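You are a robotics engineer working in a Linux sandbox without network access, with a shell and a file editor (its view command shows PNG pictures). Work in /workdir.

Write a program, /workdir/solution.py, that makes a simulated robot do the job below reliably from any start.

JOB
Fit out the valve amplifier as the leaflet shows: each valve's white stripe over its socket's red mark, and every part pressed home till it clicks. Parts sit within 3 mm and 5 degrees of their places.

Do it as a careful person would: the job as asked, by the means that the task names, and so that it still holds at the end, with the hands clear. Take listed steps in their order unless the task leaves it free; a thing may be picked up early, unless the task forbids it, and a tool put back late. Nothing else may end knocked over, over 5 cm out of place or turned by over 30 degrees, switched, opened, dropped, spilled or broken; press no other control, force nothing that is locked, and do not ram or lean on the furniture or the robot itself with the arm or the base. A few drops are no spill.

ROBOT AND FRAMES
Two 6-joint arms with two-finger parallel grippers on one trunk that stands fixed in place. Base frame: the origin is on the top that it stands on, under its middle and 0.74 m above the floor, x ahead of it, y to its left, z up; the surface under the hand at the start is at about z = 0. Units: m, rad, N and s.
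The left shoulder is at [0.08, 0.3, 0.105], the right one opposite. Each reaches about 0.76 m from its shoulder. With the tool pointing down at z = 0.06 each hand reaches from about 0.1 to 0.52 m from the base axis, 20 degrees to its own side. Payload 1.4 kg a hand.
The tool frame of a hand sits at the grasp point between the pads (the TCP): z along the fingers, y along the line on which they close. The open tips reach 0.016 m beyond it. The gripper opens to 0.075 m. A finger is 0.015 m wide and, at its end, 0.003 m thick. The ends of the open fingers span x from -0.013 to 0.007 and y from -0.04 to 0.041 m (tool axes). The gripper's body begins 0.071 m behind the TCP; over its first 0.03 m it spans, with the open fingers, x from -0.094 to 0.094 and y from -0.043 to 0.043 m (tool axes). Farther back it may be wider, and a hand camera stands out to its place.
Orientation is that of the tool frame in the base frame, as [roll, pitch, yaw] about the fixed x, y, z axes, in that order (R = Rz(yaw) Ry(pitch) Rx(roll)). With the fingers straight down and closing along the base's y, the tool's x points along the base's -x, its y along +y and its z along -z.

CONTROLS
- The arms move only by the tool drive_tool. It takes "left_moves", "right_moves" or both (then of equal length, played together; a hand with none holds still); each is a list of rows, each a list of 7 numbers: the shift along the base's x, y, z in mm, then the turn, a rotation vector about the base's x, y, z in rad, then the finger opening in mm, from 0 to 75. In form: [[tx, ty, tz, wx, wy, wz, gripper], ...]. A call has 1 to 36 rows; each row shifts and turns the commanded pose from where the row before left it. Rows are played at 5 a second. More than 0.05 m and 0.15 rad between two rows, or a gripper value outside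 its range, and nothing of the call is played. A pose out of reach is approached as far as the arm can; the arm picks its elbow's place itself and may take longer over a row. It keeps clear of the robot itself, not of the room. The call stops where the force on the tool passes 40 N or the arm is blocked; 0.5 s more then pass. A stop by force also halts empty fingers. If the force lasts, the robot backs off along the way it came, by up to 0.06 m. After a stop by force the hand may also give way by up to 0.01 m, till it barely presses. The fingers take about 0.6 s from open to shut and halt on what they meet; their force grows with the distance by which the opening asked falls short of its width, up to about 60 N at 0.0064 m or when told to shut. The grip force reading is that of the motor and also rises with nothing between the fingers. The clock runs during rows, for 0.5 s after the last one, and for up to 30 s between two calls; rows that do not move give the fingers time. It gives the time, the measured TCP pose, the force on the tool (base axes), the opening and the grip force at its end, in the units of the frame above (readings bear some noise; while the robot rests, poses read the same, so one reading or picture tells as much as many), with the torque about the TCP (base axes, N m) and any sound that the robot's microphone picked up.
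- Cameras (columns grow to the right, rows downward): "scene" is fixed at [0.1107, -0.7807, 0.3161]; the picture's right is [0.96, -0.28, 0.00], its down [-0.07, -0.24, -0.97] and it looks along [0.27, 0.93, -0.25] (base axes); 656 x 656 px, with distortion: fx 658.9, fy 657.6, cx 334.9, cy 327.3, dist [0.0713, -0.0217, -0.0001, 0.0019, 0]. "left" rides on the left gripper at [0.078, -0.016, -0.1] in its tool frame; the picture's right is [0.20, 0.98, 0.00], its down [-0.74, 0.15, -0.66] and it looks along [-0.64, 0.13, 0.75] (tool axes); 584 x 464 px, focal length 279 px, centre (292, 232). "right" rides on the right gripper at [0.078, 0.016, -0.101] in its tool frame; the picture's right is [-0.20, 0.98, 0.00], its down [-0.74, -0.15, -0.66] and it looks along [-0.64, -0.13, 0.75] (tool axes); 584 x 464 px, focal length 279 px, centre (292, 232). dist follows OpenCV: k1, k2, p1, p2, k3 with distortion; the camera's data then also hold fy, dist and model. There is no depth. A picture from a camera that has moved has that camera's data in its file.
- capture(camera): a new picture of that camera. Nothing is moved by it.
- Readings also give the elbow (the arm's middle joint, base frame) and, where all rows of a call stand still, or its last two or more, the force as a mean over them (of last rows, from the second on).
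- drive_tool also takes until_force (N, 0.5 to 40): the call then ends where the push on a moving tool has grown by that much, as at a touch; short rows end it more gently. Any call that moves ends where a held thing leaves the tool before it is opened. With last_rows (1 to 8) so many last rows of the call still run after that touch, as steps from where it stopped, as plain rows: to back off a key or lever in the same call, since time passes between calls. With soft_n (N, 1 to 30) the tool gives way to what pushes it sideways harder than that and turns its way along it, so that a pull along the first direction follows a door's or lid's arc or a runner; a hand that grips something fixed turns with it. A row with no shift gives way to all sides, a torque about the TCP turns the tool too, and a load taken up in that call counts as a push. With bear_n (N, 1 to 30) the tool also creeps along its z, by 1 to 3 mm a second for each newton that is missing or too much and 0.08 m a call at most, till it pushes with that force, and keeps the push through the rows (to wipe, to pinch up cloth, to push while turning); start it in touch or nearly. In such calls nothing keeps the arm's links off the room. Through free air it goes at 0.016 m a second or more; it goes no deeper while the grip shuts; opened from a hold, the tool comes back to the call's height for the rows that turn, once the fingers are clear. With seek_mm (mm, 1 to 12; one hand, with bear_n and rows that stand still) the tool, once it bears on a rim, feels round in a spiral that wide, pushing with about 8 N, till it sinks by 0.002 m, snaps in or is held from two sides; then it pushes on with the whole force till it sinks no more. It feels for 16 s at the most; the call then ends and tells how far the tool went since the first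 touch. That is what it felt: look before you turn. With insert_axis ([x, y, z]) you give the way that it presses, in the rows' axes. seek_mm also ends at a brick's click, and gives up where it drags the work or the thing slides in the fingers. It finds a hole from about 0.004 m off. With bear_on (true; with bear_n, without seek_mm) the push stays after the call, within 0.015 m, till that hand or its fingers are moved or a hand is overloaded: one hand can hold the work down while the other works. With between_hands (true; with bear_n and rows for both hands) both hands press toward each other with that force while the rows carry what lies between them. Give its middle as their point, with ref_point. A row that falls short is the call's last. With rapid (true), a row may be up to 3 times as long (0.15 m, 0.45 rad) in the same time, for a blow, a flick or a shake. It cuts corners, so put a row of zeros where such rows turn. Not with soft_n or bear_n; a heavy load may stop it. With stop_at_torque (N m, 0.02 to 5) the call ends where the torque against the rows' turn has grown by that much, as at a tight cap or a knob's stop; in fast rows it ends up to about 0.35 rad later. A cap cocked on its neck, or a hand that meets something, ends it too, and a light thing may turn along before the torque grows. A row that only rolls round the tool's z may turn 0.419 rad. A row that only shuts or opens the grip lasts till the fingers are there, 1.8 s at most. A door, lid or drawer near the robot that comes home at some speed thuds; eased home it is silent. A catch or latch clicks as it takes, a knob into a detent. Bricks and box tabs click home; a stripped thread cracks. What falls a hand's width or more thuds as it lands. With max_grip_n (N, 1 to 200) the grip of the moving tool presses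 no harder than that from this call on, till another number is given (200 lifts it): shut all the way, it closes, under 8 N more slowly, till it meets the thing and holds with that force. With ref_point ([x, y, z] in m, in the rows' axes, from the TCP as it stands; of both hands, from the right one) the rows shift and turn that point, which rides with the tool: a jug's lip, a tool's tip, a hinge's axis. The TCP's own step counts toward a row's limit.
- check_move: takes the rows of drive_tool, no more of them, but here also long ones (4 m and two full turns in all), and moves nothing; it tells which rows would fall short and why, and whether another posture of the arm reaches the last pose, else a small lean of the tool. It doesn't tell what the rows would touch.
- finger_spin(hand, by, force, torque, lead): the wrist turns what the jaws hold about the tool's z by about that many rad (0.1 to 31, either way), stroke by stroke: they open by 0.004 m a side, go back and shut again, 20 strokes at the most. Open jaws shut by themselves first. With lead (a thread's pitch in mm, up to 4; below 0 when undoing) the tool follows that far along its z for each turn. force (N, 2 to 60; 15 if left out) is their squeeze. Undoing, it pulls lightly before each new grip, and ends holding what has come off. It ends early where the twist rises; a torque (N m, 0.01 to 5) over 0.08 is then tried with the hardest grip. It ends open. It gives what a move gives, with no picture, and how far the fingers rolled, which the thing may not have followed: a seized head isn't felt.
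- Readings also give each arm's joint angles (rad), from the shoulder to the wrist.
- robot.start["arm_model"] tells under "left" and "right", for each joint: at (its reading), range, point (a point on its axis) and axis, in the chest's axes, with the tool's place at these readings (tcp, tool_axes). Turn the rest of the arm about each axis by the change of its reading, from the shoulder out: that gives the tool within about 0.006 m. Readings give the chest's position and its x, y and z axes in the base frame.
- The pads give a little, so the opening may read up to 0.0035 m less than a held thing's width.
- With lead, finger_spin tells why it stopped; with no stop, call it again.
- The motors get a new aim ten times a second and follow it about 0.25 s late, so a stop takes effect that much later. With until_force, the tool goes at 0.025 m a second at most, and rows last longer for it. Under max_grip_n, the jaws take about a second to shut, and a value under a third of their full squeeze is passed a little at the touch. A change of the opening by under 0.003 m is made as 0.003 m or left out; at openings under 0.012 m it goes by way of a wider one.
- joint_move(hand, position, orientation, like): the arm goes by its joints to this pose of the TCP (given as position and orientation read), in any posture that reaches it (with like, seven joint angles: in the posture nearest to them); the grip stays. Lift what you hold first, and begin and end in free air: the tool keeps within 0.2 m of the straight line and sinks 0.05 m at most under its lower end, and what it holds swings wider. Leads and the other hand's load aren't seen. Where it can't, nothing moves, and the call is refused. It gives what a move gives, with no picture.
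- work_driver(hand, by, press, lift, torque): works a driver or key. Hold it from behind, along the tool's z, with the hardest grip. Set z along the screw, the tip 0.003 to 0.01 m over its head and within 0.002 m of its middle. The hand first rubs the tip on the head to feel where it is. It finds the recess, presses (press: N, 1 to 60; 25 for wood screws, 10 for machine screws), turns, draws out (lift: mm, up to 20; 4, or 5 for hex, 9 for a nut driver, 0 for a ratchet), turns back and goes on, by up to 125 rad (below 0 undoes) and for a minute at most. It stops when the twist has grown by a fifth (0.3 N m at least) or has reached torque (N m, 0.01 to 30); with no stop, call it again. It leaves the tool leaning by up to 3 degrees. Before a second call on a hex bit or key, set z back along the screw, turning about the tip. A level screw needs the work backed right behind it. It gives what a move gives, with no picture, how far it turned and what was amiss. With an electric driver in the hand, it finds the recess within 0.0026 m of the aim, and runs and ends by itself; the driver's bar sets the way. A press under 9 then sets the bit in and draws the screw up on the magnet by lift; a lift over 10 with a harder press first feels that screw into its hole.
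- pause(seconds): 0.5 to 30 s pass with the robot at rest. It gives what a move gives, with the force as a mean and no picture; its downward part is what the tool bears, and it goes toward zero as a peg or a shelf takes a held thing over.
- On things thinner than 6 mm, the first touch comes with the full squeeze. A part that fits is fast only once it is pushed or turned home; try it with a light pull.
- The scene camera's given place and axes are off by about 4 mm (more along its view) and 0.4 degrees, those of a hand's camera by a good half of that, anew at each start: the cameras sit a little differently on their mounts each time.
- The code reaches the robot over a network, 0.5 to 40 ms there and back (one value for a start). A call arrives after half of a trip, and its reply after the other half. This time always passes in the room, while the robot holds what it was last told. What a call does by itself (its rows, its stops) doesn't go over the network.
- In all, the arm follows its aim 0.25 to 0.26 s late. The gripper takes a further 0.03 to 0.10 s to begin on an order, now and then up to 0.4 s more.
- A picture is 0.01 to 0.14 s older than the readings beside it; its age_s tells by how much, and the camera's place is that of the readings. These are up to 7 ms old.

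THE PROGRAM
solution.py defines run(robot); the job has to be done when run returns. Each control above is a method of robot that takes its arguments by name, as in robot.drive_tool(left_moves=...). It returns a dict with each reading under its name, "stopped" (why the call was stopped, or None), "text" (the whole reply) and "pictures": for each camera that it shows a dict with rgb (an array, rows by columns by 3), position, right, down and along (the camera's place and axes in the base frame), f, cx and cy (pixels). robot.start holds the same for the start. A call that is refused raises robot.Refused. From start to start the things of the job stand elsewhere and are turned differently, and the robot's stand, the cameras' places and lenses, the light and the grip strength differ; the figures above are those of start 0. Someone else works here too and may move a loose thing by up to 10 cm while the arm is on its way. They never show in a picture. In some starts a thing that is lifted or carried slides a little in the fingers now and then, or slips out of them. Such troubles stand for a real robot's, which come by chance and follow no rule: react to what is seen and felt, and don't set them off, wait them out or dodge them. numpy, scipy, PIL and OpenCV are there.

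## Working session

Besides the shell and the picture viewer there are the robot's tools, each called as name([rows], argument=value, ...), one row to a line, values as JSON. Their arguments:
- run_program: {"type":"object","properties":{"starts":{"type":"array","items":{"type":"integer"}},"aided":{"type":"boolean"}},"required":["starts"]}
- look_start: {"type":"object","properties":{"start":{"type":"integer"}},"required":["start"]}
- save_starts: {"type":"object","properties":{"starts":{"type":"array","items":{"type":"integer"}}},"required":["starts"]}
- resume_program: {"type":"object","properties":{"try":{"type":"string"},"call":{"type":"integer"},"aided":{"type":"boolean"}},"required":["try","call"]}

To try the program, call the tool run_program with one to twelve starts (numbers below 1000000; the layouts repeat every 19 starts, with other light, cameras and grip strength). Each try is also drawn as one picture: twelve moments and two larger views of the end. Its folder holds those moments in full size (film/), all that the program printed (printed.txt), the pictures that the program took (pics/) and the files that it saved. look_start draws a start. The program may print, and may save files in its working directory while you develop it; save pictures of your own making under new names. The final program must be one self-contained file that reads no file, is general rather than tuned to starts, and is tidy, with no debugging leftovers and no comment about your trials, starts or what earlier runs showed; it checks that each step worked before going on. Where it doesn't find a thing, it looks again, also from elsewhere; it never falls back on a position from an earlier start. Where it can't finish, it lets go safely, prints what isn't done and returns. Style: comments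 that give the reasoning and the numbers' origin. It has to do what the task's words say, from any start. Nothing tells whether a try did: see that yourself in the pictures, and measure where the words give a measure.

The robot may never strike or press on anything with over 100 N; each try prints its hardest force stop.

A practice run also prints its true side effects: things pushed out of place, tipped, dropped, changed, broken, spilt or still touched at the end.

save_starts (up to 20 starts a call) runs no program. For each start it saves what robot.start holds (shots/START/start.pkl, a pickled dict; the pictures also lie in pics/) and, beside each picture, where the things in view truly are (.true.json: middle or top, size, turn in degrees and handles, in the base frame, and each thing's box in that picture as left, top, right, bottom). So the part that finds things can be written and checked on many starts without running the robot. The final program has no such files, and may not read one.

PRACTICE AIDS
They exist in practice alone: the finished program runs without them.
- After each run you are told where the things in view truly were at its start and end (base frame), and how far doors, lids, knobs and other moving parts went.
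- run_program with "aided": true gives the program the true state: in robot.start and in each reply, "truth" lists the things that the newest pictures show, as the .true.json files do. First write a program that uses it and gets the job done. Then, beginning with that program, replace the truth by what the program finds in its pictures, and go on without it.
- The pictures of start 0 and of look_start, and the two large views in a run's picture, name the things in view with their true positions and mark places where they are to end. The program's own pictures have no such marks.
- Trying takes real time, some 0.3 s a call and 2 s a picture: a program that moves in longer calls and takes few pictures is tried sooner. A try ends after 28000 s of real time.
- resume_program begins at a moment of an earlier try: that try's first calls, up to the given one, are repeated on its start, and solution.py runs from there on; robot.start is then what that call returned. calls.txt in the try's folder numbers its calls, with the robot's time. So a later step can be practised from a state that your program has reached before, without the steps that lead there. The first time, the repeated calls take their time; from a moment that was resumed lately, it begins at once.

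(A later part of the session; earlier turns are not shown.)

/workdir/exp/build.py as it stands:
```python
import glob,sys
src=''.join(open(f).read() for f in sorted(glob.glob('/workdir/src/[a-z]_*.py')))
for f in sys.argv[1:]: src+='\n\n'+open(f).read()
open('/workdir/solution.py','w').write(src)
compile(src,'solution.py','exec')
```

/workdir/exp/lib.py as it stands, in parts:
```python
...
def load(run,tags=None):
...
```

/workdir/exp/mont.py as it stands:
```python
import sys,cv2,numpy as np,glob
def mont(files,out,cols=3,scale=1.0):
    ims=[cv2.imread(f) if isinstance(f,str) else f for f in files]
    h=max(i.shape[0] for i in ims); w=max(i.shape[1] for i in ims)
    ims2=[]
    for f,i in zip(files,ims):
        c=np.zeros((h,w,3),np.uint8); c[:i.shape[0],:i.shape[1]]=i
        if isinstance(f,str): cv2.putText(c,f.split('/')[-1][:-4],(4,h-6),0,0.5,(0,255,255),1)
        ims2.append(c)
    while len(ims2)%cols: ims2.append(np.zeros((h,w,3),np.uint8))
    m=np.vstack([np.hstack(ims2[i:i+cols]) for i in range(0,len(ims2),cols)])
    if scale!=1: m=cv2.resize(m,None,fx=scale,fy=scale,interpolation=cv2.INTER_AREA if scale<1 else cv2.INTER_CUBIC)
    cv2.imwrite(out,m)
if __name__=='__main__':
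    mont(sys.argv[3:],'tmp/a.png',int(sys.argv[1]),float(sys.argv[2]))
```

```bash
cd /workdir && ls shots | head -30; python3 - <<'EOF'
import json,glob,numpy as np
for s in range(19):
    things={}
    for f in glob.glob(f'shots/{s}/**/*.true.json',recursive=True):
        d=json.load(open(f))
        d=d if isinstance(d,list) else d.get('things',d)
        for t in d: things[(t['name'],round(t['centre'][0],2),round(t['centre'][1],2))]=t
    if s==8:
        for k,t in things.items(): print({a:b for a,b in t.items() if a in('name','centre','size','yaw','foot_top_z')})
    def dist(p,t):
        a=np.radians(t['yaw']); R=np.array([[np.cos(a),np.sin(a)],[-np.sin(a),np.cos(a)]])
        q=np.abs(R@(np.array(p[:2])-t['centre'][:2]))-np.array(t['size'][:2])/2
        return np.linalg.norm(np.maximum(q,0))+min(q.max(),0)
    out=[]
    for t in things.values():
        if 'knob' in t['name']:
            near=sorted((dist(t['centre'],o),o['name']) for o in things.values() if o is not t and 'size' in o and o['size'][0]<0.8)[:3]
            out.append('%s %s '%(t['name'][:3],np.round(t['centre'][:2],2))+', '.join('%s %.0f'%(n[:12],d*1e3) for d,n in near))
    print(s,' | '.join(out))
EOF
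```

```text
0
1
10
11
12
13
14
15
16
17
18
2
3
4
5
6
7
8
9
0 vol [ 0.18 -0.26] guard tray 78, washing bask 160, shield can 166 | bal [0.24 0.3 ] valve tray -40, small valve 61, large valve 127
1 vol [-0.04 -0.15] guard tray 175, washing bask 231, shield can 263 | bal [0.16 0.4 ] valve tray -40, small valve 61, large valve 127
2 vol [ 0.27 -0.37] washing bask 43, guard tray 61, shield can 118 | bal [0.23 0.29] valve tray -40, small valve 61, large valve 127
3 vol [ 0.24 -0.2 ] guard tray -35, shield can 54, washing bask 108 | bal [0.24 0.4 ] valve tray -40, small valve 61, large valve 127
4 vol [ 0.23 -0.33] guard tray 39, washing bask 82, shield can 116 | bal [0.26 0.32] valve tray -40, small valve 61, large valve 127
5 vol [ 0.16 -0.3 ] guard tray 63, washing bask 128, shield can 151 | bal [0.25 0.25] valve tray -40, small valve 61, valve amplif 95
6 vol [ 0.12 -0.16] guard tray 104, washing bask 187, shield can 192 | bal [0.24 0.38] valve tray -40, small valve 61, large valve 127
7 vol [ 0.13 -0.16] guard tray 91, shield can 178, washing bask 181 | bal [0.25 0.4 ] valve tray -40, small valve 61, valve amplif 96
{'name': 'valve amplifier', 'centre': [0.317, 0.012, 0.048], 'size': [0.23, 0.17, 0.096], 'yaw': -164.0, 'foot_top_z': [0.0, 0.096]}
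{'name': 'large valve', 'centre': [0.461, 0.268, 0.059], 'size': [0.037, 0.037, 0.107], 'yaw': -83.0, 'foot_top_z': [0.005, 0.112]}
{'name': 'large valve', 'centre': [0.391, 0.259, 0.059], 'size': [0.037, 0.037, 0.107], 'yaw': -83.0, 'foot_top_z': [0.005, 0.112]}
{'name': 'small valve', 'centre': [0.322, 0.251, 0.044], 'size': [0.028, 0.028, 0.078], 'yaw': -83.0, 'foot_top_z': [0.005, 0.083]}
{'name': 'shield can', 'centre': [0.31, -0.261, 0.047], 'size': [0.037, 0.035, 0.086], 'yaw': -83.0, 'foot_top_z': [0.004, 0.09]}
{'name': 'valve guard', 'centre': [0.464, -0.243, 0.062], 'size': [0.05, 0.048, 0.116], 'yaw': -83.0, 'foot_top_z': [0.004, 0.12]}
{'name': 'valve guard', 'centre': [0.385, -0.251, 0.062], 'size': [0.05, 0.048, 0.116], 'yaw': -84.0, 'foot_top_z': [0.004, 0.12]}
{'name': 'volume knob', 'centre': [0.226, -0.357, 0.01], 'size': [0.032, 0.032, 0.02], 'yaw': 5.0, 'foot_top_z': [0.0, 0.021]}
{'name': 'guard tray', 'centre': [0.355, -0.256, 0.007], 'size': [0.14, 0.3, 0.013], 'yaw': -83.0, 'foot_top_z': [0.0, 0.013]}
{'name': 'valve tray', 'centre': [0.356, 0.255, 0.01], 'size': [0.14, 0.3, 0.019], 'yaw': -83.0, 'foot_top_z': [0.0, 0.019]}
{'name': 'teal t-shirt', 'centre': [0.369, -0.532, 0.05]}
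{'name': 'washing basket', 'centre': [0.375, -0.528, 0.035], 'size': [0.3, 0.232, 0.07], 'yaw': 180.0, 'foot_top_z': [0.0, 0.07]}
{'name': 'amplifier leaflet', 'centre': [0.629, 0.035, 0.133], 'size': [0.42, 0.193, 0.265], 'yaw': -90.0, 'foot_top_z': [0.0, 0.265]}
8 vol [ 0.23 -0.36] guard tray 15, washing bask 55, shield can 102
9 vol [ 0.25 -0.26] guard tray -40, shield can 48, valve guard 112 | bal [0.24 0.32] valve tray -40, small valve 61, large valve 127
10 vol [ 0.24 -0.14] guard tray -25, shield can 63, valve amplif 131 | bal [0.23 0.36] valve tray -40, small valve 61, large valve 126
11 vol [ 0.26 -0.32] guard tray -40, shield can 48, washing bask 92 | bal [0.23 0.28] valve tray -40, small valve 61, large valve 127
12 vol [ 0.12 -0.14] guard tray 149, washing bask 199, shield can 237 | bal [0.24 0.39] valve tray -40, small valve 61, valve amplif 104
13 vol [ 0.24 -0.35] guard tray -26, shield can 62, washing bask 116
14 vol [ 0.2  -0.29] guard tray 52, washing bask 123, shield can 139 | bal [0.24 0.31] valve tray -40, small valve 61, large valve 127
15 vol [ 0.21 -0.18] guard tray 54, washing bask 137, shield can 141 | bal [0.25 0.41] valve tray -39, small valve 62, large valve 127
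16 vol [ 0.25 -0.27] guard tray -20, shield can 53, valve guard 114 | bal [0.25 0.26] valve tray -40, small valve 61, valve amplif 102
17 vol [ 0.22 -0.36] guard tray 34, washing bask 49, shield can 134 | bal [0.25 0.26] valve tray -40, drive tray 46, small valve 61
18 vol [ 0.24 -0.31] guard tray -28, shield can 62, washing bask 105 | bal [0.25 0.31] valve tray -40, drive tray 49, small valve 61
```

```bash
cd /workdir && python3 exp/build.py exp/dev.py && echo ok
```

```text
ok
```

run_program(starts=[141,154,150,149,162,160], aided=true)

```text
start 141: the program ran to its end; ended at 839 s after 380 calls; force stops 0; side effects: none; picture: runs/036_start141/film.png
truly, at the start (base frame, m): valve amplifier middle [0.317, 0.012, 0.048], turned -164.0 degrees; large valve middle [0.461, 0.268, 0.059], turned -83.0 degrees; large valve middle [0.391, 0.259, 0.059], turned -83.0 degrees; small valve middle [0.322, 0.251, 0.044], turned -83.0 degrees; shield can middle [0.31, -0.261, 0.047], turned -83.0 degrees; valve guard middle [0.464, -0.243, 0.062], turned -83.0 degrees; valve guard middle [0.384, -0.25, 0.062], turned -84.0 degrees; volume knob middle [0.226, -0.357, 0.01], turned 5.0 degrees; balance knob middle [0.247, 0.242, 0.014], turned -83.0 degrees; guard tray middle [0.355, -0.256, 0.007], turned -83.0 degrees; valve tray middle [0.356, 0.255, 0.01], turned -83.0 degrees; teal t-shirt middle [0.369, -0.532, 0.05], its own corners (two of the hem, then the upper outer ends) [[0.326, -0.63, 0.006], [0.345, -0.598, 0.005], [0.409, -0.628, 0.035], [0.394, -0.628, 0.008]], the middle of its top edge [0.391, -0.473, 0.083], 12% lying open; washing basket middle [0.375, -0.528, 0.035], turned 180.0 degrees; amplifier leaflet middle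 [0.629, 0.035, 0.133], turned -90.0 degrees
truly, at the end (base frame, m): valve amplifier middle [0.316, 0.012, 0.048], turned -164.0 degrees; large valve middle [0.25, -0.002, 0.102], turned -164.0 degrees; large valve middle [0.38, 0.035, 0.102], turned -164.0 degrees; small valve middle [0.316, 0.016, 0.087], turned -164.0 degrees; shield can middle [0.315, 0.016, 0.089], turned -68.0 degrees; valve guard middle [0.25, -0.002, 0.104], turned 15.0 degrees; valve guard middle [0.381, 0.035, 0.104], turned -36.0 degrees; volume knob middle [0.267, 0.056, 0.059], turned -177.0 degrees; balance knob middle [0.336, 0.076, 0.059], turned 93.0 degrees; teal t-shirt middle [0.369, -0.532, 0.05], its own corners (two of the hem, then the upper outer ends) [[0.326, -0.63, 0.006], [0.345, -0.598, 0.005], [0.409, -0.628, 0.035], [0.394, -0.628, 0.008]], the middle of its top edge [0.391, -0.473, 0.083], 12% lying open; washing basket middle [0.375, -0.528, 0.035], turned 180.0 degrees; valve tray middle [0.356, 0.255, 0.01], turned -83.0 degrees; guard tray middle [0.357, -0.255, 0.007], turned -83.0 degrees
Looking again, since the hand has met something beside the volume knob.
Looking again, since the hand has met something beside the volume knob.
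All parts have clicked home.

start 154: the program ran to its end; ended at 728 s after 344 calls; force stops 0; side effects: none; picture: runs/036_start154/film.png
truly, at the start (base frame, m): valve amplifier middle [0.286, -0.014, 0.048], turned 10.0 degrees; large valve middle [0.448, 0.306, 0.059], turned -86.0 degrees; large valve middle [0.378, 0.302, 0.059], turned -86.0 degrees; small valve middle [0.308, 0.297, 0.044], turned -86.0 degrees; shield can middle [0.316, -0.236, 0.047], turned -87.0 degrees; valve guard middle [0.471, -0.227, 0.062], turned -87.0 degrees; valve guard middle [0.391, -0.231, 0.062], turned -87.0 degrees; volume knob middle [0.268, -0.369, 0.01], turned -55.0 degrees; balance knob middle [0.233, 0.292, 0.014], turned -86.0 degrees; valve tray middle [0.343, 0.299, 0.01], turned -86.0 degrees; guard tray middle [0.361, -0.233, 0.007], turned -87.0 degrees; teal t-shirt middle [0.369, -0.532, 0.05], its own corners (two of the hem, then the upper outer ends) [[0.326, -0.63, 0.006], [0.345, -0.598, 0.005], [0.409, -0.628, 0.035], [0.394, -0.628, 0.008]], the middle of its top edge [0.391, -0.473, 0.083], 12% lying open; washing basket middle [0.375, -0.528, 0.035], turned 180.0 degrees; amplifier leaflet middle [0.625, 0.03, 0.133], turned -90.0 degrees
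truly, at the end (base frame, m): valve amplifier middle [0.286, -0.014, 0.048], turned 10.0 degrees; large valve middle [0.22, -0.03, 0.102], turned 10.0 degrees; shield can middle [0.287, -0.018, 0.089], turned -86.0 degrees; valve guard middle [0.354, -0.005, 0.104], turned 4.0 degrees; valve guard middle [0.22, -0.03, 0.104], turned -26.0 degrees; volume knob middle [0.332, -0.062, 0.059], turned 145.0 degrees; balance knob middle [0.261, -0.075, 0.059], turned -136.0 degrees; teal t-shirt middle [0.369, -0.532, 0.05], its own corners (two of the hem, then the upper outer ends) [[0.326, -0.63, 0.006], [0.345, -0.598, 0.005], [0.409, -0.628, 0.035], [0.394, -0.628, 0.008]], the middle of its top edge [0.391, -0.473, 0.083], 12% lying open; valve tray middle [0.343, 0.299, 0.01], turned -86.0 degrees; washing basket middle [0.375, -0.528, 0.035], turned 180.0 degrees; guard tray middle [0.361, -0.233, 0.007], turned -87.0 degrees
All parts have clicked home.

start 150: the program ran to its end; ended at 821 s after 367 calls; force stops 1, the hardest at 41 N; side effects: none; picture: runs/036_start150/film.png
truly, at the start (base frame, m): valve amplifier middle [0.351, -0.015, 0.048], turned -2.0 degrees; large valve middle [0.464, 0.259, 0.059], turned -90.0 degrees; large valve middle [0.394, 0.259, 0.059], turned -90.0 degrees; small valve middle [0.324, 0.259, 0.044], turned -90.0 degrees; shield can middle [0.323, -0.246, 0.047], turned -79.0 degrees; valve guard middle [0.476, -0.217, 0.062], turned -79.0 degrees; valve guard middle [0.397, -0.232, 0.062], turned -79.0 degrees; volume knob middle [0.217, -0.364, 0.01], turned -126.0 degrees; balance knob middle [0.249, 0.259, 0.014], turned -90.0 degrees; valve tray middle [0.359, 0.259, 0.01],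 turned -90.0 degrees; guard tray middle [0.368, -0.237, 0.007], turned -79.0 degrees; teal t-shirt middle [0.369, -0.532, 0.05], its own corners (two of the hem, then the upper outer ends) [[0.326, -0.63, 0.006], [0.345, -0.598, 0.005], [0.409, -0.628, 0.035], [0.394, -0.628, 0.008]], the middle of its top edge [0.391, -0.473, 0.083], 12% lying open; washing basket middle [0.375, -0.528, 0.035], turned 180.0 degrees; amplifier leaflet middle [0.625, 0.03, 0.133], turned -90.0 degrees
truly, at the end (base frame, m): valve amplifier middle [0.351, -0.015, 0.048], turned -2.0 degrees; large valve middle [0.419, -0.022, 0.102], turned -2.0 degrees; large valve middle [0.283, -0.017, 0.102], turned -2.0 degrees; shield can middle [0.351, -0.019, 0.089], turned -90.0 degrees; valve guard middle [0.419, -0.022, 0.104], turned -26.0 degrees; valve guard middle [0.283, -0.016, 0.104], turned -16.0 degrees; volume knob middle [0.385, -0.073, 0.059], turned 162.0 degrees; balance knob middle [0.313, -0.07, 0.059], turned -43.0 degrees; teal t-shirt middle [0.386, -0.551, 0.049], its own corners (two of the hem, then the upper outer ends) [[0.341, -0.649, 0.006], [0.36, -0.618, 0.005], [0.424, -0.649, 0.035], [0.409, -0.649, 0.008]], the middle of its top edge [0.41, -0.493, 0.082], 13% lying open; valve tray middle [0.359, 0.259, 0.01], turned -90.0 degrees; washing basket middle [0.392, -0.549, 0.035], turned 179.0 degrees; guard tray middle [0.368, -0.237, 0.007], turned -79.0 degrees
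Looking again, since the right arm stopped: stopped in row 6 (right hand): the force on the tool passed its limit at 41 N (the readings are from after the stop); the commanded pose is now the measured one.
Looking again, since the hand has met something beside the volume knob.
All parts have clicked home.

start 149: the program ran to its end; ended at 1043 s after 485 calls; force stops 0; side effects: none; picture: runs/036_start149/film.png
truly, at the start (base frame, m): valve amplifier middle [0.348, 0.042, 0.048], turned -34.0 degrees; large valve middle [0.464, 0.283, 0.059], turned -85.0 degrees; large valve middle [0.394, 0.277, 0.059], turned -85.0 degrees; small valve middle [0.324, 0.271, 0.044], turned -85.0 degrees; shield can middle [0.305, -0.215, 0.047], turned -84.0 degrees; valve guard middle [0.459, -0.198, 0.062], turned -84.0 degrees; valve guard middle [0.38, -0.207, 0.062], turned -84.0 degrees; volume knob middle [0.251, -0.271, 0.014], turned -65.0 degrees; balance knob middle [0.249, 0.265, 0.014], turned -85.0 degrees; valve tray middle [0.359, 0.274, 0.01], turned -85.0 degrees; guard tray middle [0.35, -0.21, 0.007], turned -84.0 degrees; teal t-shirt middle [0.369, -0.532, 0.05], its own corners (two of the hem, then the upper outer ends) [[0.326, -0.63, 0.006], [0.345, -0.598, 0.005], [0.409, -0.628, 0.035], [0.394, -0.628, 0.008]], the middle of its top edge [0.391, -0.473, 0.083], 12% lying open; washing basket middle [0.375, -0.528, 0.035], turned 180.0 degrees; amplifier leaflet middle [0.632, 0.042, 0.133], turned -89.0 degrees
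truly, at the end (base frame, m): valve amplifier middle [0.348, 0.042, 0.048], turned -34.0 degrees; large valve middle [0.401, 0.0, 0.102], turned -34.0 degrees; large valve middle [0.289, 0.077, 0.102], turned -34.0 degrees; shield can middle [0.345, 0.038, 0.089], turned -28.0 degrees; valve guard middle [0.401, 0.0, 0.104], turned -28.0 degrees; valve guard middle [0.289, 0.077, 0.104], turned 2.0 degrees; volume knob middle [0.138, -0.08, 0.021], turned -40.0 degrees; balance knob middle [0.286, 0.016, 0.059], turned 141.0 degrees; guard tray middle [0.258, -0.103, 0.007], turned -130.0 degrees; teal t-shirt middle [0.369, -0.532, 0.05], its own corners (two of the hem, then the upper outer ends) [[0.326, -0.63, 0.006], [0.345, -0.598, 0.005], [0.409, -0.628, 0.035], [0.394, -0.628, 0.008]], the middle of its top edge [0.391, -0.473, 0.083], 12% lying open; washing basket middle [0.375, -0.528, 0.035], turned 180.0 degrees; valve tray middle [0.359, 0.274, 0.01], turned -85.0 degrees
Looking again, since the hand has met something beside the volume knob.
Looking again, since the hand has met something beside the volume knob.
Looking again, since the volume knob does not find its way in.
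QUIT 'the silver knob is not where it was'

start 162: the program ran to its end; ended at 684 s after 334 calls; force stops 0; side effects: none; picture: runs/036_start162/film.png
truly, at the start (base frame, m): valve amplifier middle [0.325, 0.083, 0.048], turned -45.0 degrees; large valve middle [0.446, 0.391, 0.059], turned -81.0 degrees; large valve middle [0.376, 0.38, 0.059], turned -81.0 degrees; small valve middle [0.307, 0.369, 0.044], turned -81.0 degrees; shield can middle [0.325, -0.145, 0.047], turned -90.0 degrees; valve guard middle [0.48, -0.145, 0.062], turned -90.0 degrees; valve guard middle [0.4, -0.145, 0.062], turned -90.0 degrees; volume knob middle [0.245, -0.142, 0.014], turned -107.0 degrees; balance knob middle [0.233, 0.356, 0.014], turned -81.0 degrees; valve tray middle [0.342, 0.374, 0.01], turned -81.0 degrees; teal t-shirt middle [0.369, -0.432, 0.05], its own corners (two of the hem, then the upper outer ends) [[0.326, -0.53, 0.006], [0.345, -0.498, 0.005], [0.409, -0.528, 0.035], [0.394, -0.528, 0.008]], the middle of its top edge [0.391, -0.373, 0.083], 12% lying open; washing basket middle [0.375, -0.428, 0.035], turned 180.0 degrees; guard tray middle [0.37, -0.145, 0.007], turned -90.0 degrees; amplifier leaflet middle [0.625, 0.13, 0.133], turned -90.0 degrees
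truly, at the end (base frame, m): valve amplifier middle [0.325, 0.083, 0.048], turned -45.0 degrees; large valve middle [0.37, 0.032, 0.102], turned -45.0 degrees; large valve middle [0.274, 0.128, 0.102], turned -45.0 degrees; small valve middle [0.322, 0.08, 0.087], turned -45.0 degrees; shield can middle [0.322, 0.08, 0.089], turned -45.0 degrees; valve guard middle [0.37, 0.032, 0.104], turned -45.0 degrees; valve guard middle [0.274, 0.128, 0.104], turned -15.0 degrees; volume knob middle [0.311, 0.018, 0.059], turned -72.0 degrees; balance knob middle [0.26, 0.069, 0.059], turned 115.0 degrees; teal t-shirt middle [0.369, -0.432, 0.05], its own corners (two of the hem, then the upper outer ends) [[0.326, -0.53, 0.006], [0.345, -0.498, 0.005], [0.409, -0.528, 0.035], [0.394, -0.528, 0.008]], the middle of its top edge [0.391, -0.373, 0.083], 12% lying open; washing basket middle [0.375, -0.428, 0.035], turned 180.0 degrees; valve tray middle [0.342, 0.374, 0.01], turned -81.0 degrees; guard tray middle [0.37, -0.145, 0.007], turned -90.0 degrees
All parts have clicked home.

start 160: the program ran to its end; ended at 648 s after 311 calls; force stops 0; side effects: none; picture: runs/036_start160/film.png
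truly, at the start (base frame, m): valve amplifier middle [0.317, 0.012, 0.048], turned -164.0 degrees; large valve middle [0.461, 0.268, 0.059], turned -83.0 degrees; large valve middle [0.391, 0.259, 0.059], turned -83.0 degrees; small valve middle [0.322, 0.251, 0.044], turned -83.0 degrees; shield can middle [0.31, -0.261, 0.047], turned -83.0 degrees; valve guard middle [0.464, -0.243, 0.062], turned -83.0 degrees; valve guard middle [0.385, -0.251, 0.062], turned -83.0 degrees; volume knob middle [0.226, -0.357, 0.01], turned 5.0 degrees; balance knob middle [0.247, 0.242, 0.014], turned -83.0 degrees; guard tray middle [0.355, -0.256, 0.007], turned -83.0 degrees; valve tray middle [0.356, 0.255, 0.01], turned -83.0 degrees; teal t-shirt middle [0.369, -0.532, 0.05], its own corners (two of the hem, then the upper outer ends) [[0.326, -0.63, 0.006], [0.345, -0.598, 0.005], [0.409, -0.628, 0.035], [0.394, -0.628, 0.008]], the middle of its top edge [0.391, -0.473, 0.083], 12% lying open; washing basket middle [0.375, -0.528, 0.035], turned 180.0 degrees; amplifier leaflet middle [0.629, 0.035, 0.133], turned -90.0 degrees
truly, at the end (base frame, m): valve amplifier middle [0.317, 0.012, 0.048], turned -164.0 degrees; large valve middle [0.25, -0.002, 0.102], turned -164.0 degrees; large valve middle [0.38, 0.035, 0.102], turned -164.0 degrees; small valve middle [0.316, 0.016, 0.087], turned -164.0 degrees; shield can middle [0.315, 0.016, 0.089], turned -76.0 degrees; valve guard middle [0.25, -0.002, 0.104], turned -25.0 degrees; valve guard middle [0.381, 0.035, 0.104], turned -32.0 degrees; volume knob middle [0.267, 0.056, 0.059], turned 32.0 degrees; balance knob middle [0.336, 0.076, 0.059], turned -7.0 degrees; teal t-shirt middle [0.369, -0.532, 0.05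], its own corners (two of the hem, then the upper outer ends) [[0.326, -0.63, 0.006], [0.345, -0.598, 0.005], [0.409, -0.628, 0.035], [0.394, -0.628, 0.008]], the middle of its top edge [0.391, -0.473, 0.083], 12% lying open; washing basket middle [0.375, -0.528, 0.035], turned 180.0 degrees; valve tray middle [0.356, 0.255, 0.01], turned -83.0 degrees; guard tray middle [0.355, -0.256, 0.007], turned -83.0 degrees
All parts have clicked home.
```

```bash
cd /workdir && awk '/===== volume/{f=1} f' runs/036_start149/log.txt | grep -v "evid\|amplifier" | cut -c1-170 | head -90; echo; awk '/===== volume/{f=1} f' runs/036_start150/log.txt | grep -v "evid\|amplifier" | cut -c1-170| head -60
```

```text
===== volume knob t=543
== take right cost 2.4 tilt 40 heading 50 put 60
  #255 l 5 [287.5  16.9 126.1] F [ 0.6 -0.3 -0.2] w32.0 
  #256 l 33 [259.4 400.  268.1] F [-0.4 -1.3 -2. ] w32.0 
  #257 r 15 [ 250.4 -271.6  120.3] F [0.8 0.4 0.8] w53.0 
  #258 r 7 [ 252.7 -271.1   62.1] F [-0.5 -0.5  1.3] w53.0 
  see #259 r silver kn 0.62 48  sur [ 0.8  1.6  1.  -0.3  0.6  0. ] [ 245.1 -273.5    3. ] y-0.0 l0.2 | T [ 251. -271.    4.] -65.0 0
  #260 r 3 [ 252.4 -270.6   52.2] F [ 0.2 -0.2  0.6] w53.0 
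  #261 r 3 [ 252.1 -269.4   37.9] F [-0.4  0.2  0.6] w53.0 
  see #262 r silver kn 0.66 51  sur [-0.5 -1.3  0.9 -0.4  0.6 -0. ] [ 245.  -273.6    3.2] y-0.0 l0.3 | T [ 251. -271.    4.] -65.0 0
  #263 r 2 [ 254.6 -270.4   34.6] F [-0.7 -0.2  3.2] w52.8 
  #264 r 2 [ 255.  -270.4   34.3] F [-1.7 -0.2  5.3] w52.8 
  #265 r 4 [ 253.9 -269.6   63.7] F [ 1.1  0.5 -1. ] w53.0 
== TROUBLE ('the hand has met something beside the volume knob',) ['run', 'fit_part', 'take']
  #266 r 3 [ 253.1 -269.5   81.1] F [-0.1  0.9 -1.1] w53.0 
  #267 r 16 [ 268.  -396.8  274.6] F [ 0.4  0.5 -1.5] w53.0 
  #268 r 16 [235.7 -25.4 197.6] F [-0.1 -0.8 -1. ] w0.0 
  #270 r 16 [ 268.7 -396.5  275. ] F [0.4 0.3 0.6] w0.0 
  #271 l 24 [ 20.5 109.9 216.3] F [1.1 0.  0.7] w0.0 
  #272 l 3 [ 18.7 108.4 196.1] F [-1.1 -0.4  1.6] w0.0 
  #274 l 9 [ 77.8 -15.3 195.4] F [-1.2 -1.8  1.2] w0.0 
  #276 l 21 [260.7 274.  193. ] F [-0.6 -0.5 -2.9] w0.0 
  #278 l 9 [260.3 399.2 266.1] F [-1.1 -1.7 -3.4] w0.0 
  #279 r 9 [ 325.1 -257.6  198.9] F [ 0.3 -1.1  0.3] w0.0 
  #281 r 21 [ 136.8 -174.3  199.1] F [0.2 0.  1. ] w0.0 
  see #282 r silver kn 0.77 60  sur [ 4.  -1.5 -1.5 -0.4 -0.1  0.1] [ 246.7 -273.3    1.4] y-0.0 l0.0 | T [ 252. -271.    4.] -65.0 0
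  see #280 r silver kn 0.87 14  sur [-2.4 -1.2  1.9 -0.2  0.2 -0.1] [ 245.8 -273.4    2.4] y-0.0 l0.0 | T [ 252. -271.    4.] -65.0 0
  see #275 l silver kn 0.62 48  sur [-3.9 -2.4  0.4 -0.3  0.1 -0.3] [ 245.4 -273.5    2.7] y-0.0 l0.1 | T [ 252. -271.    4.] -65.0 0
===== volume knob t=614
== take left cost 2.8 tilt 40 heading 300 put 60
  #283 r 17 [ 266.  -397.2  272.2] F [ 0.   0.7 -0.2] w0.0 
  #284 l 29 [ 256.1 -271.2   79.1] F [ 2.3 -7.8  1.3] w53.6 
  #285 l 3 [ 255.  -269.1   48.3] F [ 1.  -3.6  1. ] w53.6 
  see #286 l silver kn 0.59 45  sur [-2.1 -0.6  4.8 -0.5  0.2 -0. ] [ 244.3 -273.7    5. ] y0.0 l0.1 | T [ 252. -271.    4.] -65.0 0
  #287 l 2 [ 254.3 -269.5   47.1] F [ 1.4 -2.4 -0.7] w53.6 
  #288 l 2 [ 253.4 -271.8   38.7] F [ 0.9 -1.6 -0.5] w53.6 
  see #289 l silver kn 0.55 42  sur [-0.6 -0.   0.8  0.7  0.1 -0. ] [ 244.1 -273.8    5.3] y-0.0 l0.0 | T [ 252. -271.    4.] -65.0 0
  #290 l 2 [ 253.3 -274.1   35.7] F [ 1.7 -5.2  1.9] w53.3 
  #291 l 2 [ 253.3 -274.    35.2] F [ 1.4 -1.7  2.2] w53.3 
  #292 l 4 [ 255.1 -271.9   63.9] F [ 1.8 -7.4  0.3] w53.6 
== TROUBLE ('the hand has met something beside the volume knob',) ['run', 'fit_part', 'take']
  #293 l 3 [ 253.7 -271.    82.8] F [-0.9  3.6 -1.2] w53.6 
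  #294 l 29 [260.9 398.8 270.9] F [0.8 1.7 3. ] w53.6 
  #295 r 16 [237.4 -25.4 195.7] F [-0.1 -0.9 -0.7] w0.0 
  #297 r 16 [ 270.5 -398.5  274.1] F [ 0.   1.1 -1.5] w0.0 
  #298 l 24 [ 19.6 110.2 238.1] F [0.6 0.2 0.4] w0.0 
  #299 l 5 [ 19.3 109.3 197.3] F [-0.9 -1.   1.8] w0.0 
  #301 l 9 [ 79.7 -12.7 195.6] F [ 0.3  1.8 -1. ] w0.0 
  #303 l 21 [261.3 273.5 194.1] F [-0.5 -0.5  0.6] w0.0 
  #305 l 9 [261.  401.2 267.6] F [ 0.9  0.3 -0.9] w0.0 
  #306 r 9 [ 325.5 -256.9  198.2] F [ 1.3 -0.5  0.4] w0.0 
  see #307 r silver kn 0.92 16  sur [ 0.7 -3.2  1.  -0.   0.1  0. ] [ 244.6 -275.     2.4] y-0.0 l0.0 | T [ 252. -272.    4.] -65.0 0
  see #302 l silver kn 0.62 48  sur [-1.8 -1.8 -1.2 -0.2 -0.  -0.1] [ 244.3 -275.4    1.9] y-0.0 l0.0 | T [ 252. -272.    4.] -65.0 0
  see #300 l silver kn 0.55 43  sur [ 0.7 -2.6 -2.7 -0.1  0.2  0. ] [ 244.3 -275.8    1.4] y-0.0 l0.0 | T [ 252. -272.    4.] -65.0 0
===== volume knob t=680
  #308 r 19 [115.9 -99.8 197.6] F [0.  0.6 0.8] w0.0 
  #310 r 9 [  97.2 -156.3  198.6] F [0.5 0.2 0.6] w0.0 
== relay spots 16 [ 110.  -80.  110. -110.  140.  -50.  140.  -80.]
== take right cost 0.9 tilt -5 heading 0 put 0
  #312 r 16 [ 249.7 -269.9   72.1] F [-2.4  1.1 -1.3] w53.6 
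  #313 r 3 [ 250.5 -269.8   53.7] F [ 0.2 -0.8  0.7] w53.6 
  see #314 r silver kn 0.63 48  sur [-0.1 -0.2 -0.5 -0.1 -0.1 -0. ] [ 244.2 -275.9    1.1] y-0.0 l0.0 | T [ 252. -272.    4.] -65.0 0
  #315 r 3 [ 250.4 -268.9   42. ] F [ 0.3 -1.2 -1.9] w53.6 
  #316 r 3 [ 252.2 -269.2   28.6] F [ 0.3 -0.4  0.4] w53.6 
  see #317 r silver kn 0.67 51  sur [-0.7  0.4  1.7  0.1  0.1  0. ] [ 244.  -275.7    1.7] y-0.0 l0.0 | T [ 252. -272.    4.] -65.0 0
  #318 r 2 [ 250.5 -269.3   20.7] F [ 0.1 -0.7  0.6] w53.6 
  #319 r 2 [ 250.3 -269.5   20.8] F [-0.3 -0.6  2. ] w34.1 
  #320 r 4 [ 245.9 -269.5   45.7] F [-1.  -0.3 -1.9] w33.8 
  see #321 r silver kn 0.73 56  sur [-1.   1.1 -0.2  0.9  1.5 -0.1] rel [  57.6 -262.8  -22.1] y35.2 l2.1 T [  55.9 -260.8  -22. ] y-34 l4
  #322 r 12 [108.1 -81.5  49.7] F [ 0.5 -1.7 -1.3] w37.2 
  see #323 r silver kn 0.59 45  sur [ 4.8  0.8 -3.6  0.1  1.1 -0. ] rel [-146.6 -182.3  -25.6] y31.8 l4.5 T [-150.4 -180.4  -22. ] y-29 l3
  #324 r 4 [102.3 -78.4  29.6] F [ 0.3 -2.  -0.3] w36.7 
  #325 r 3 [100.6 -76.7  29. ] F [-0.3 -1.8 -1.4] w36.7 
  #326 r 6 [100.9 -78.   27.5] F [-0.3 -1.6  2.2] w35.9 
  #327 r 6 [ 97.9 -77.6  28.3] F [-0.2 -1.6  3.9] w33.5 
  #328 r 6 [ 96.6 -78.   29. ] F [-0.7 -0.5  3.2] w30.9 
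  #329 r 9 [ 96.4 -76.6  29.4] F [-1.2 -2.1 -1.5] w30.7 
  #330 r 3 [ 96.  -76.1  29.5] F [ 2.1 -0.1  2.1] w30.7 
  #331 r 2 [ 96.1 -76.   29.4] F [ 0.8 -0.1  0.8] w39.8 
  #332 r 4 [ 97.4 -72.3  52.1] F [-0.3  0.5 -1.3] w39.8 
  see #333 r silver kn 0.75 58  sur [11.2 -0.3 -0.9  0.1  0.3  0.1] [116.5 -87.    1.9] y-1.8 l0.3 | T [123. -85.   4.] -67.0 0
== take left cost 2.0 tilt -10 heading 0 put 240
  #334 r 3 [ 98.2 -69.5  70.8] F [ 0.7  0.8 -1.4] w39.8 
  #335 r 18 [ 269.4 -397.4  274.6] F [ 0.7  1.  -0.5] w39.8 
  #336 l 24 [121.8 -84.9  79. ] F [-0.7  0.6 -0.1] w52.8 
  #337 l 3 [123.9 -85.8  59.2] F [ 0.3 -0.9  0.3] w52.8 
  see #338 l silver kn 0.64 49  sur [-0.9  0.7  0.8 -0.2  0.3 -0.1] [116.1 -86.6   2.2] y-1.8 l0.3 | T [123. -85.   4.] -67.0 0
  #339 l 2 [123.2 -84.7  48.8] F [-0.1  0.   0.4] w52.8 
  #340 l 3 [123.5 -85.3  34.6] F [0.  0.1 0.3] w52.8 
  see #341 l silver kn 0.71 55  sur [0.4 1.3 0.  0.4 0.2 0.3] [116.2 -86.3   2.2] y-1.7 l0.4 | T [123. -85.   4.] -67.0 0

===== volume knob t=608
== take right cost 1.4 tilt -10 heading 240 put 290
  #277 l 20 [261.7 392.3 263.8] F [ 0.4 -0.5 -0.7] w0.0 
  #278 r 8 [307.5 -66.7 167.8] F [-0.5  0.3 -0.1] w52.8 
  #279 r 36 [ 230.9 -357.4   85.6] F [-0.2  1.9 -0.2] w52.8 
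  #280 r 4 [ 221.8 -369.    77.7] F [ 0.8 -0.6  0.1] w52.8 
  #281 r 3 [ 221.9 -367.7   62.9] F [-1.8  2.   5.2] w52.8 
  see #282 r silver kn 0.73 56  sur [ 0.5 -1.  -1.4 -0.1  0.3  0. ] [ 215.4 -365.     0.2] y-0.0 l0.1 | T [ 217. -364.    0.] -126.0 0
  #283 r 3 [ 224.8 -365.    60.1] F [-3.5  1.7 14.5] w52.5 
  #284 r 4 [ 240.  -374.6   54.4] F [-6.   2.9 24.2] w52.5 
  see #285 r silver kn 0.55 30  sur [-2.3 -0.2 -3.3  0.1  0.8  0. ] [ 215.2 -365.2   -0.4] y-0.0 l0.1 | T [ 217. -364.    0.] -126.0 0
  #286 r 5 [ 246.  -377.4   49.7] F [-10.4   5.6  34.4] w52.5 
  #287 r 6 [ 251.  -375.8   54.6] F [0.6 0.9 0.6] w52.8 {'stopped': 'stopped in row 6 (right hand): the force on the tool passed its limit at 41 N (the readings are from 
== TROUBLE ('the right arm stopped: stopped in row 6 (right hand): the force on the tool passed its limit at 41 N (the readings are from after the stop); the commanded po
  #288 r 3 [ 244.6 -375.8   52.9] F [0.4 1.8 3.1] w53.1 
  #289 r 19 [ 259.6 -407.7  248.7] F [ 0.   0.1 -1.7] w52.8 
  #290 r 18 [235.1 -34.8 197.9] F [-0.6 -1.8 -1.3] w0.0 
  #291 r 3 [235.4 -30.4 183.2] F [-2.1 -2.  -3.1] w0.0 
  #293 r 3 [234.8 -31.9 195.3] F [ 0.9 -0.4 -0.9] w0.0 
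  #294 r 17 [ 262.1 -404.5  269.2] F [0.4 0.2 0.5] w0.0 
  #295 l 22 [ 91.1 -10.8 195.3] F [ 0.1  1.3 -0.5] w0.0 
  #297 l 22 [263.8 391.1 263.8] F [ 0.6 -0.7  0.3] w0.0 
  #298 r 22 [ 64.1  23.9 193.2] F [ 0.1  0.1 -0.7] w0.0 
  #300 r 21 [ 257.8 -266.4  197.4] F [1.  0.4 1.5] w0.0 
  #302 r 9 [ 261.8 -401.7  269.1] F [-0.2  0.1 -0.9] w0.0 
  #303 l 9 [257.7 272.6 190.8] F [ 0.5  1.1 -0.3] w0.0 
  see #301 r silver kn 0.59 46  sur [ 3.9 -3.2 -0.9 -0.2  0.4  0.1] [ 214.1 -364.3    1.6] y-0.0 l0.0 | T [ 217. -364.    0.] -126.0 0
  see #296 l silver kn 0.59 5 BAD sur [-0.6  0.2 -0.8  0.1  0.  -0. ] [ 214.1 -364.3    1.6] y-0.0 l0.0 | T [ 217. -364.    0.] -126.0 0
===== volume knob t=684
== take right cost 2.3 tilt 0 heading 320 put 280
  #305 l 9 [259.9 392.3 263.1] F [ 0.1 -0.7 -1.3] w0.0 
  #306 r 10 [ 220.7 -367.5   75.3] F [0.3 0.6 0.9] w53.1 
  #307 r 3 [ 221.3 -365.5   55.3] F [ 0.  -1.2  1.4] w53.1 
  see #308 r silver kn 0.56 43  sur [ 1.1 -1.8 -3.3 -0.6 -0.1  0. ] [ 214.5 -365.4   -0.1] y0.0 l0.1 | T [ 217. -364.    0.] -126.0 0
  #309 r 3 [ 221.5 -365.6   41.5] F [0.8 0.9 0.9] w53.1 
  #310 r 3 [ 221.7 -365.8   29.5] F [ 0.4 -0.5  4.3] w53.1 
  see #311 r silver kn 0.68 52  sur [-1.3  0.7  1.6  0.5  0.  -0. ] [ 214.1 -365.2    0.6] y0.0 l0.0 | T [ 217. -364.    0.] -126.0 0
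  #312 r 2 [ 221.7 -366.4   28.2] F [ 0.5  0.7 10.9] w53.1 
  #313 r 2 [ 221.9 -366.8   27.4] F [-0.1  3.5 14.9] w53.1 
  #314 r 4 [ 222.  -366.9   57. ] F [ 0.5 -0.3 -0.5] w53.1 
== TROUBLE ('the hand has met something beside the volume knob',) ['run', 'fit_part', 'take']
  #315 r 11 [ 265.5 -400.1  267.3] F [ 0.7  0.  -0.9] w53.1 
  #316 r 19 [302.5 -88.3 192.2] F [-0.3 -0.7  0. ] w0.0 
  #318 r 19 [ 264.1 -399.7  271. ] F [-0.4  0.9  0.1] w0.0 
  #319 l 22 [ 91.7 -10.5 193.4] F [ 1.5  1.3 -1.7] w0.0 
  #321 l 22 [263.3 392.3 263.7] F [ 0.4 -0.4  0. ] w0.0 
  #322 r 22 [ 60.8  24.9 194.3] F [0.4 0.6 0.8] w0.0 
  #324 r 22 [ 264.1 -398.2  271.1] F [ 0.   0.1 -0.5] w0.0 
  #325 l 9 [257.2 272.3 191.6] F [1.2 0.7 1.3] w0.0 
  #327 l 9 [260.5 392.9 262.9] F [-1.  -1.7 -4.6] w0.0 
  #328 r 12 [ 262.4 -325.   199.7] F [ 1.2 -1.3  1.2] w0.0 
  #330 r 15 [  -1.8 -103.5  198.7] F [ 0.6 -0.1  1.1] w0.0 
  #332 r 21 [ 259.8 -325.   195.4] F [ 1.1  0.4 -0.2] w0.0 
  see #333 r silver kn 0.71 50  sur [ 3.  -0.8 -2.8  0.1  0.4  0. ] [ 213.5 -365.3    0.7] y-0.0 l0.0 | T [ 217. -364.    0.] -126.0 0
===== volume knob t=764
== take right cost 3.3 tilt -15 heading 10 put 300
  #334 r 13 [ 218.5 -362.6   67.9] F [-1.9  1.3  0.9] w53.4 
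  #335 r 3 [ 217.9 -362.5   48.6] F [-0.8 -0.1  0.3] w53.4 
  see #336 r silver kn 0.59 45  sur [-2.6  0.5  2.7  0.3  0.  -0. ] [ 212.3 -365.1    2. ] y-0.0 l0.1 | T [ 217. -364.    0.] -126.0 0
  #337 r 2 [ 216.8 -362.7   40.5] F [0.9 0.4 0.5] w53.4 
```

```bash
cd /workdir && python3 exp/mont.py 3 0.42 runs/036_start149/ov_262.jpg runs/036_start149/ov_289.jpg runs/036_start149/ov_317.jpg runs/036_start149/ov_321.jpg runs/036_start149/ov_282.jpg runs/036_start150/ov_282.jpg runs/036_start150/ov_311.jpg runs/036_start150/ov_301.jpg runs/036_start150/ov_333.jpg
```

```text
(no output)
```

View /workdir/tmp/a.png

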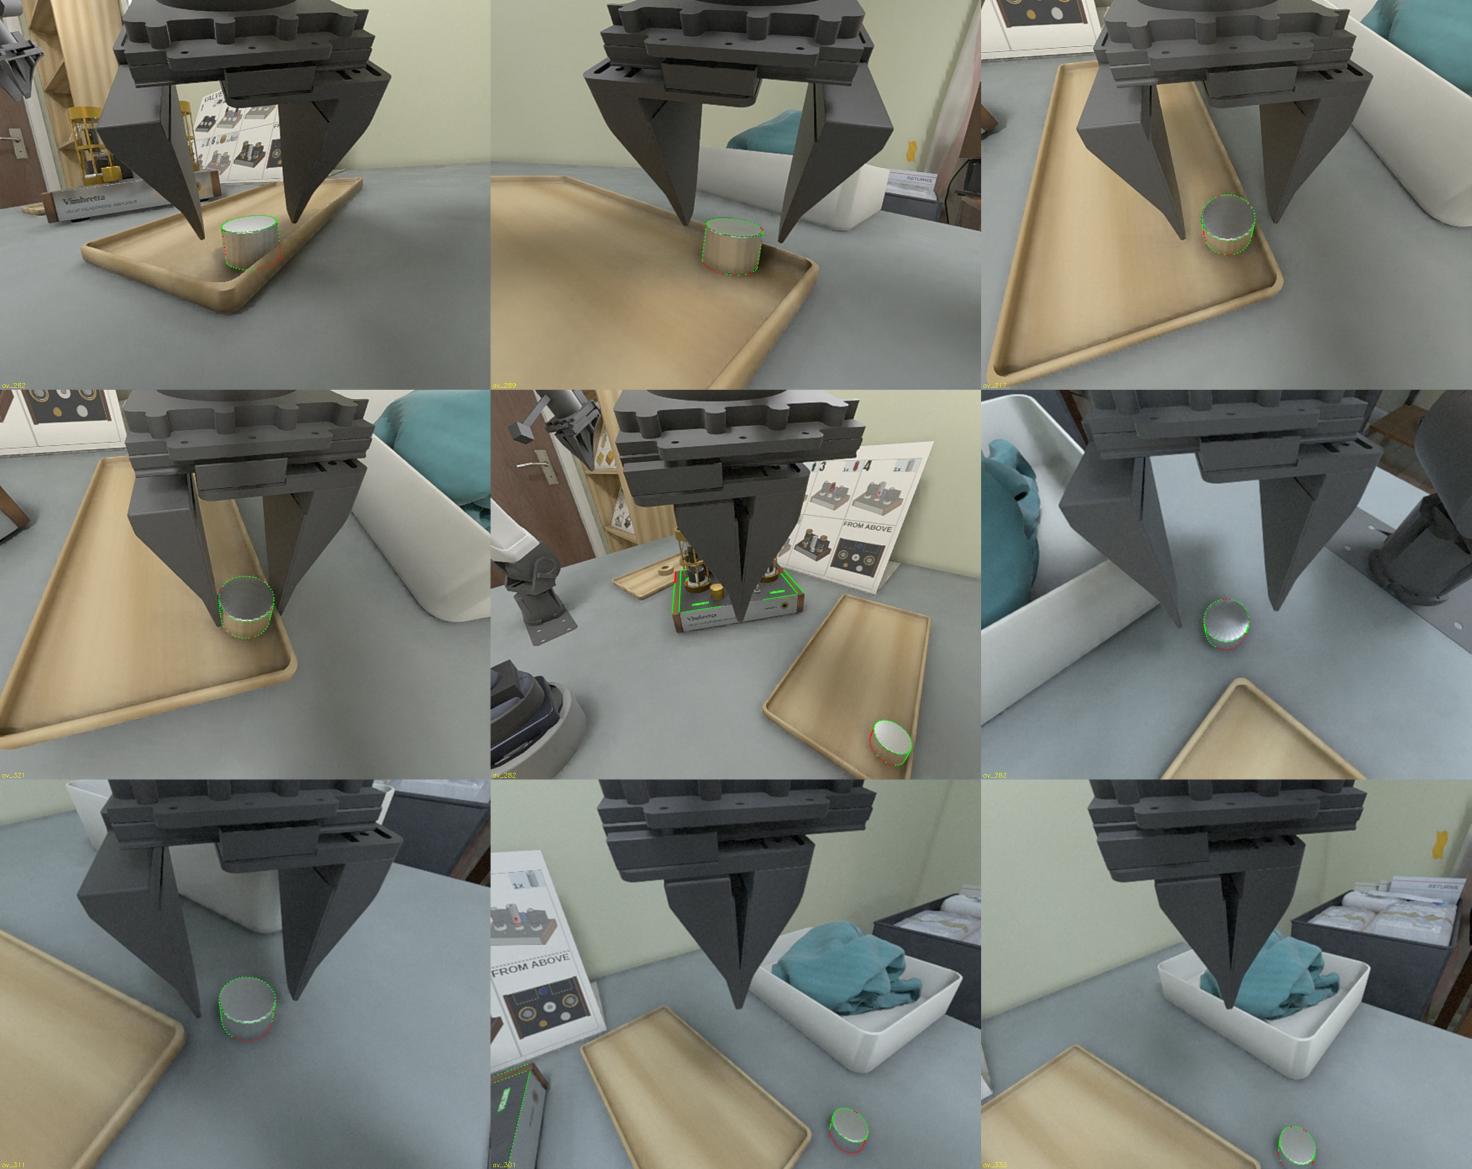

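```bash
cd /workdir && python3 - <<'EOF'
import json,glob,numpy as np
job=('valve amplifier','large valve','small valve','shield can','valve guard','volume knob','balance knob')
for s in range(19):
    things={}
    for f in glob.glob(f'shots/{s}/**/*.true.json',recursive=True):
        d=json.load(open(f))
        d=d if isinstance(d,list) else d.get('things',d)
        for t in d:
            if t['name'] not in job: things[(t['name'],round(t['centre'][0],2),round(t['centre'][1],2))]=t
    print(s,' | '.join('%s %s %s y%s'%(t['name'][:14],np.round(t['centre'][:2],2),t.get('size','') if t['name'] not in('guard tray','valve tray','washing basket','amplifier leaflet') else '',t.get('yaw')) for t in things.values() if 'shirt' not in t['name']))
EOF
python3 exp/mont.py 4 0.55 $(for s in 0 1 3 5 9 13 17 18; do ls shots/$s/pics/*scene.png; done)
```

```text
0 valve tray [0.35 0.3 ]  y-93.0 | guard tray [ 0.41 -0.27]  y-88.0 | washing basket [ 0.38 -0.53]  y180.0 | amplifier leaf [0.62 0.05]  y-90.0
1 guard tray [ 0.29 -0.17]  y-88.0 | washing basket [ 0.28 -0.43]  y180.0 | valve tray [0.27 0.4 ]  y-89.0 | heat sink [0.25 0.55] [0.076, 0.05, 0.03] y-90.0 | memory module [0.35 0.57] [0.005, 0.068, 0.035] y-90.0 | memory module [0.35 0.54] [0.005, 0.068, 0.035] y-90.0
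2 valve tray [0.34 0.3 ]  y-86.0 | guard tray [ 0.36 -0.23]  y-87.0 | washing basket [ 0.38 -0.53]  y180.0 | amplifier leaf [0.62 0.03]  y-90.0
3 washing basket [ 0.38 -0.43]  y180.0 | guard tray [ 0.35 -0.18]  y-92.0 | valve tray [0.35 0.4 ]  y-89.0
4 valve tray [0.36 0.32]  y-89.0 | guard tray [ 0.36 -0.22]  y-88.0 | washing basket [ 0.38 -0.53]  y180.0 | amplifier leaf [0.63 0.02]  y-91.0
5 valve tray [0.36 0.26]  y-84.0 | guard tray [ 0.37 -0.29]  y-90.0 | washing basket [ 0.38 -0.53]  y180.0 | amplifier leaf [0.63 0.01]  y-90.0
6 valve tray [0.35 0.38]  y-93.0 | washing basket [ 0.38 -0.43]  y180.0 | guard tray [ 0.37 -0.14]  y-90.0 | amplifier leaf [0.62 0.16]  y-90.0
7 washing basket [ 0.38 -0.43]  y180.0 | guard tray [ 0.37 -0.14]  y-90.0 | valve tray [0.36 0.4 ]  y-90.0
8 guard tray [ 0.36 -0.26]  y-83.0 | valve tray [0.36 0.26]  y-83.0 | washing basket [ 0.38 -0.53]  y180.0 | amplifier leaf [0.63 0.04]  y-90.0
9 valve tray [0.35 0.31]  y-94.0 | guard tray [ 0.36 -0.25]  y-85.0 | washing basket [ 0.38 -0.53]  y180.0 | amplifier leaf [0.62 0.03]  y-90.0
10 valve tray [0.34 0.37]  y-81.0 | washing basket [ 0.38 -0.43]  y180.0 | guard tray [ 0.37 -0.14]  y-90.0 | amplifier leaf [0.62 0.13]  y-90.0
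11 valve tray [0.34 0.27]  y-93.0 | guard tray [ 0.37 -0.28]  y-85.0 | washing basket [ 0.38 -0.53]  y180.0 | amplifier leaf [0.61 0.03]  y-90.0
12 guard tray [ 0.42 -0.18]  y-90.0 | washing basket [ 0.38 -0.43]  y180.0 | valve tray [0.35 0.39]  y-92.0
13 valve tray [0.35 0.23]  y-99.0 | guard tray [ 0.37 -0.32]  y-88.0 | amplifier leaf [ 0.62 -0.02]  y-90.0 | washing basket [ 0.38 -0.58]  y180.0
14 valve tray [0.36 0.3 ]  y-95.0 | guard tray [ 0.4  -0.28]  y-91.0 | washing basket [ 0.38 -0.53]  y180.0 | amplifier leaf [0.63 0.05]  y-89.0
15 guard tray [ 0.41 -0.18]  y-88.0 | washing basket [ 0.38 -0.43]  y180.0 | valve tray [0.36 0.39]  y-97.0
16 valve tray [0.36 0.27]  y-85.0 | guard tray [ 0.35 -0.21]  y-84.0 | washing basket [ 0.38 -0.53]  y180.0 | amplifier leaf [0.63 0.04]  y-89.0
17 valve tray [0.36 0.26]  y-90.0 | guard tray [ 0.37 -0.24]  y-79.0 | washing basket [ 0.38 -0.53]  y180.0 | amplifier leaf [0.62 0.03]  y-90.0 | drive tray [0.44 0.38] [0.26, 0.3, 0.024] y-90.0 | heat sink [0.35 0.45] [0.076, 0.05, 0.03] y-90.0
18 valve tray [0.36 0.31]  y-89.0 | guard tray [ 0.37 -0.29]  y-101.0 | washing basket [ 0.38 -0.53]  y180.0 | amplifier leaf [0.62 0.03]  y-90.0 | silver drive [0.55 0.44] [0.007, 0.07, 0.105] y-90.0 | drive tray [0.44 0.38] [0.26, 0.3, 0.024] y-90.0
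```

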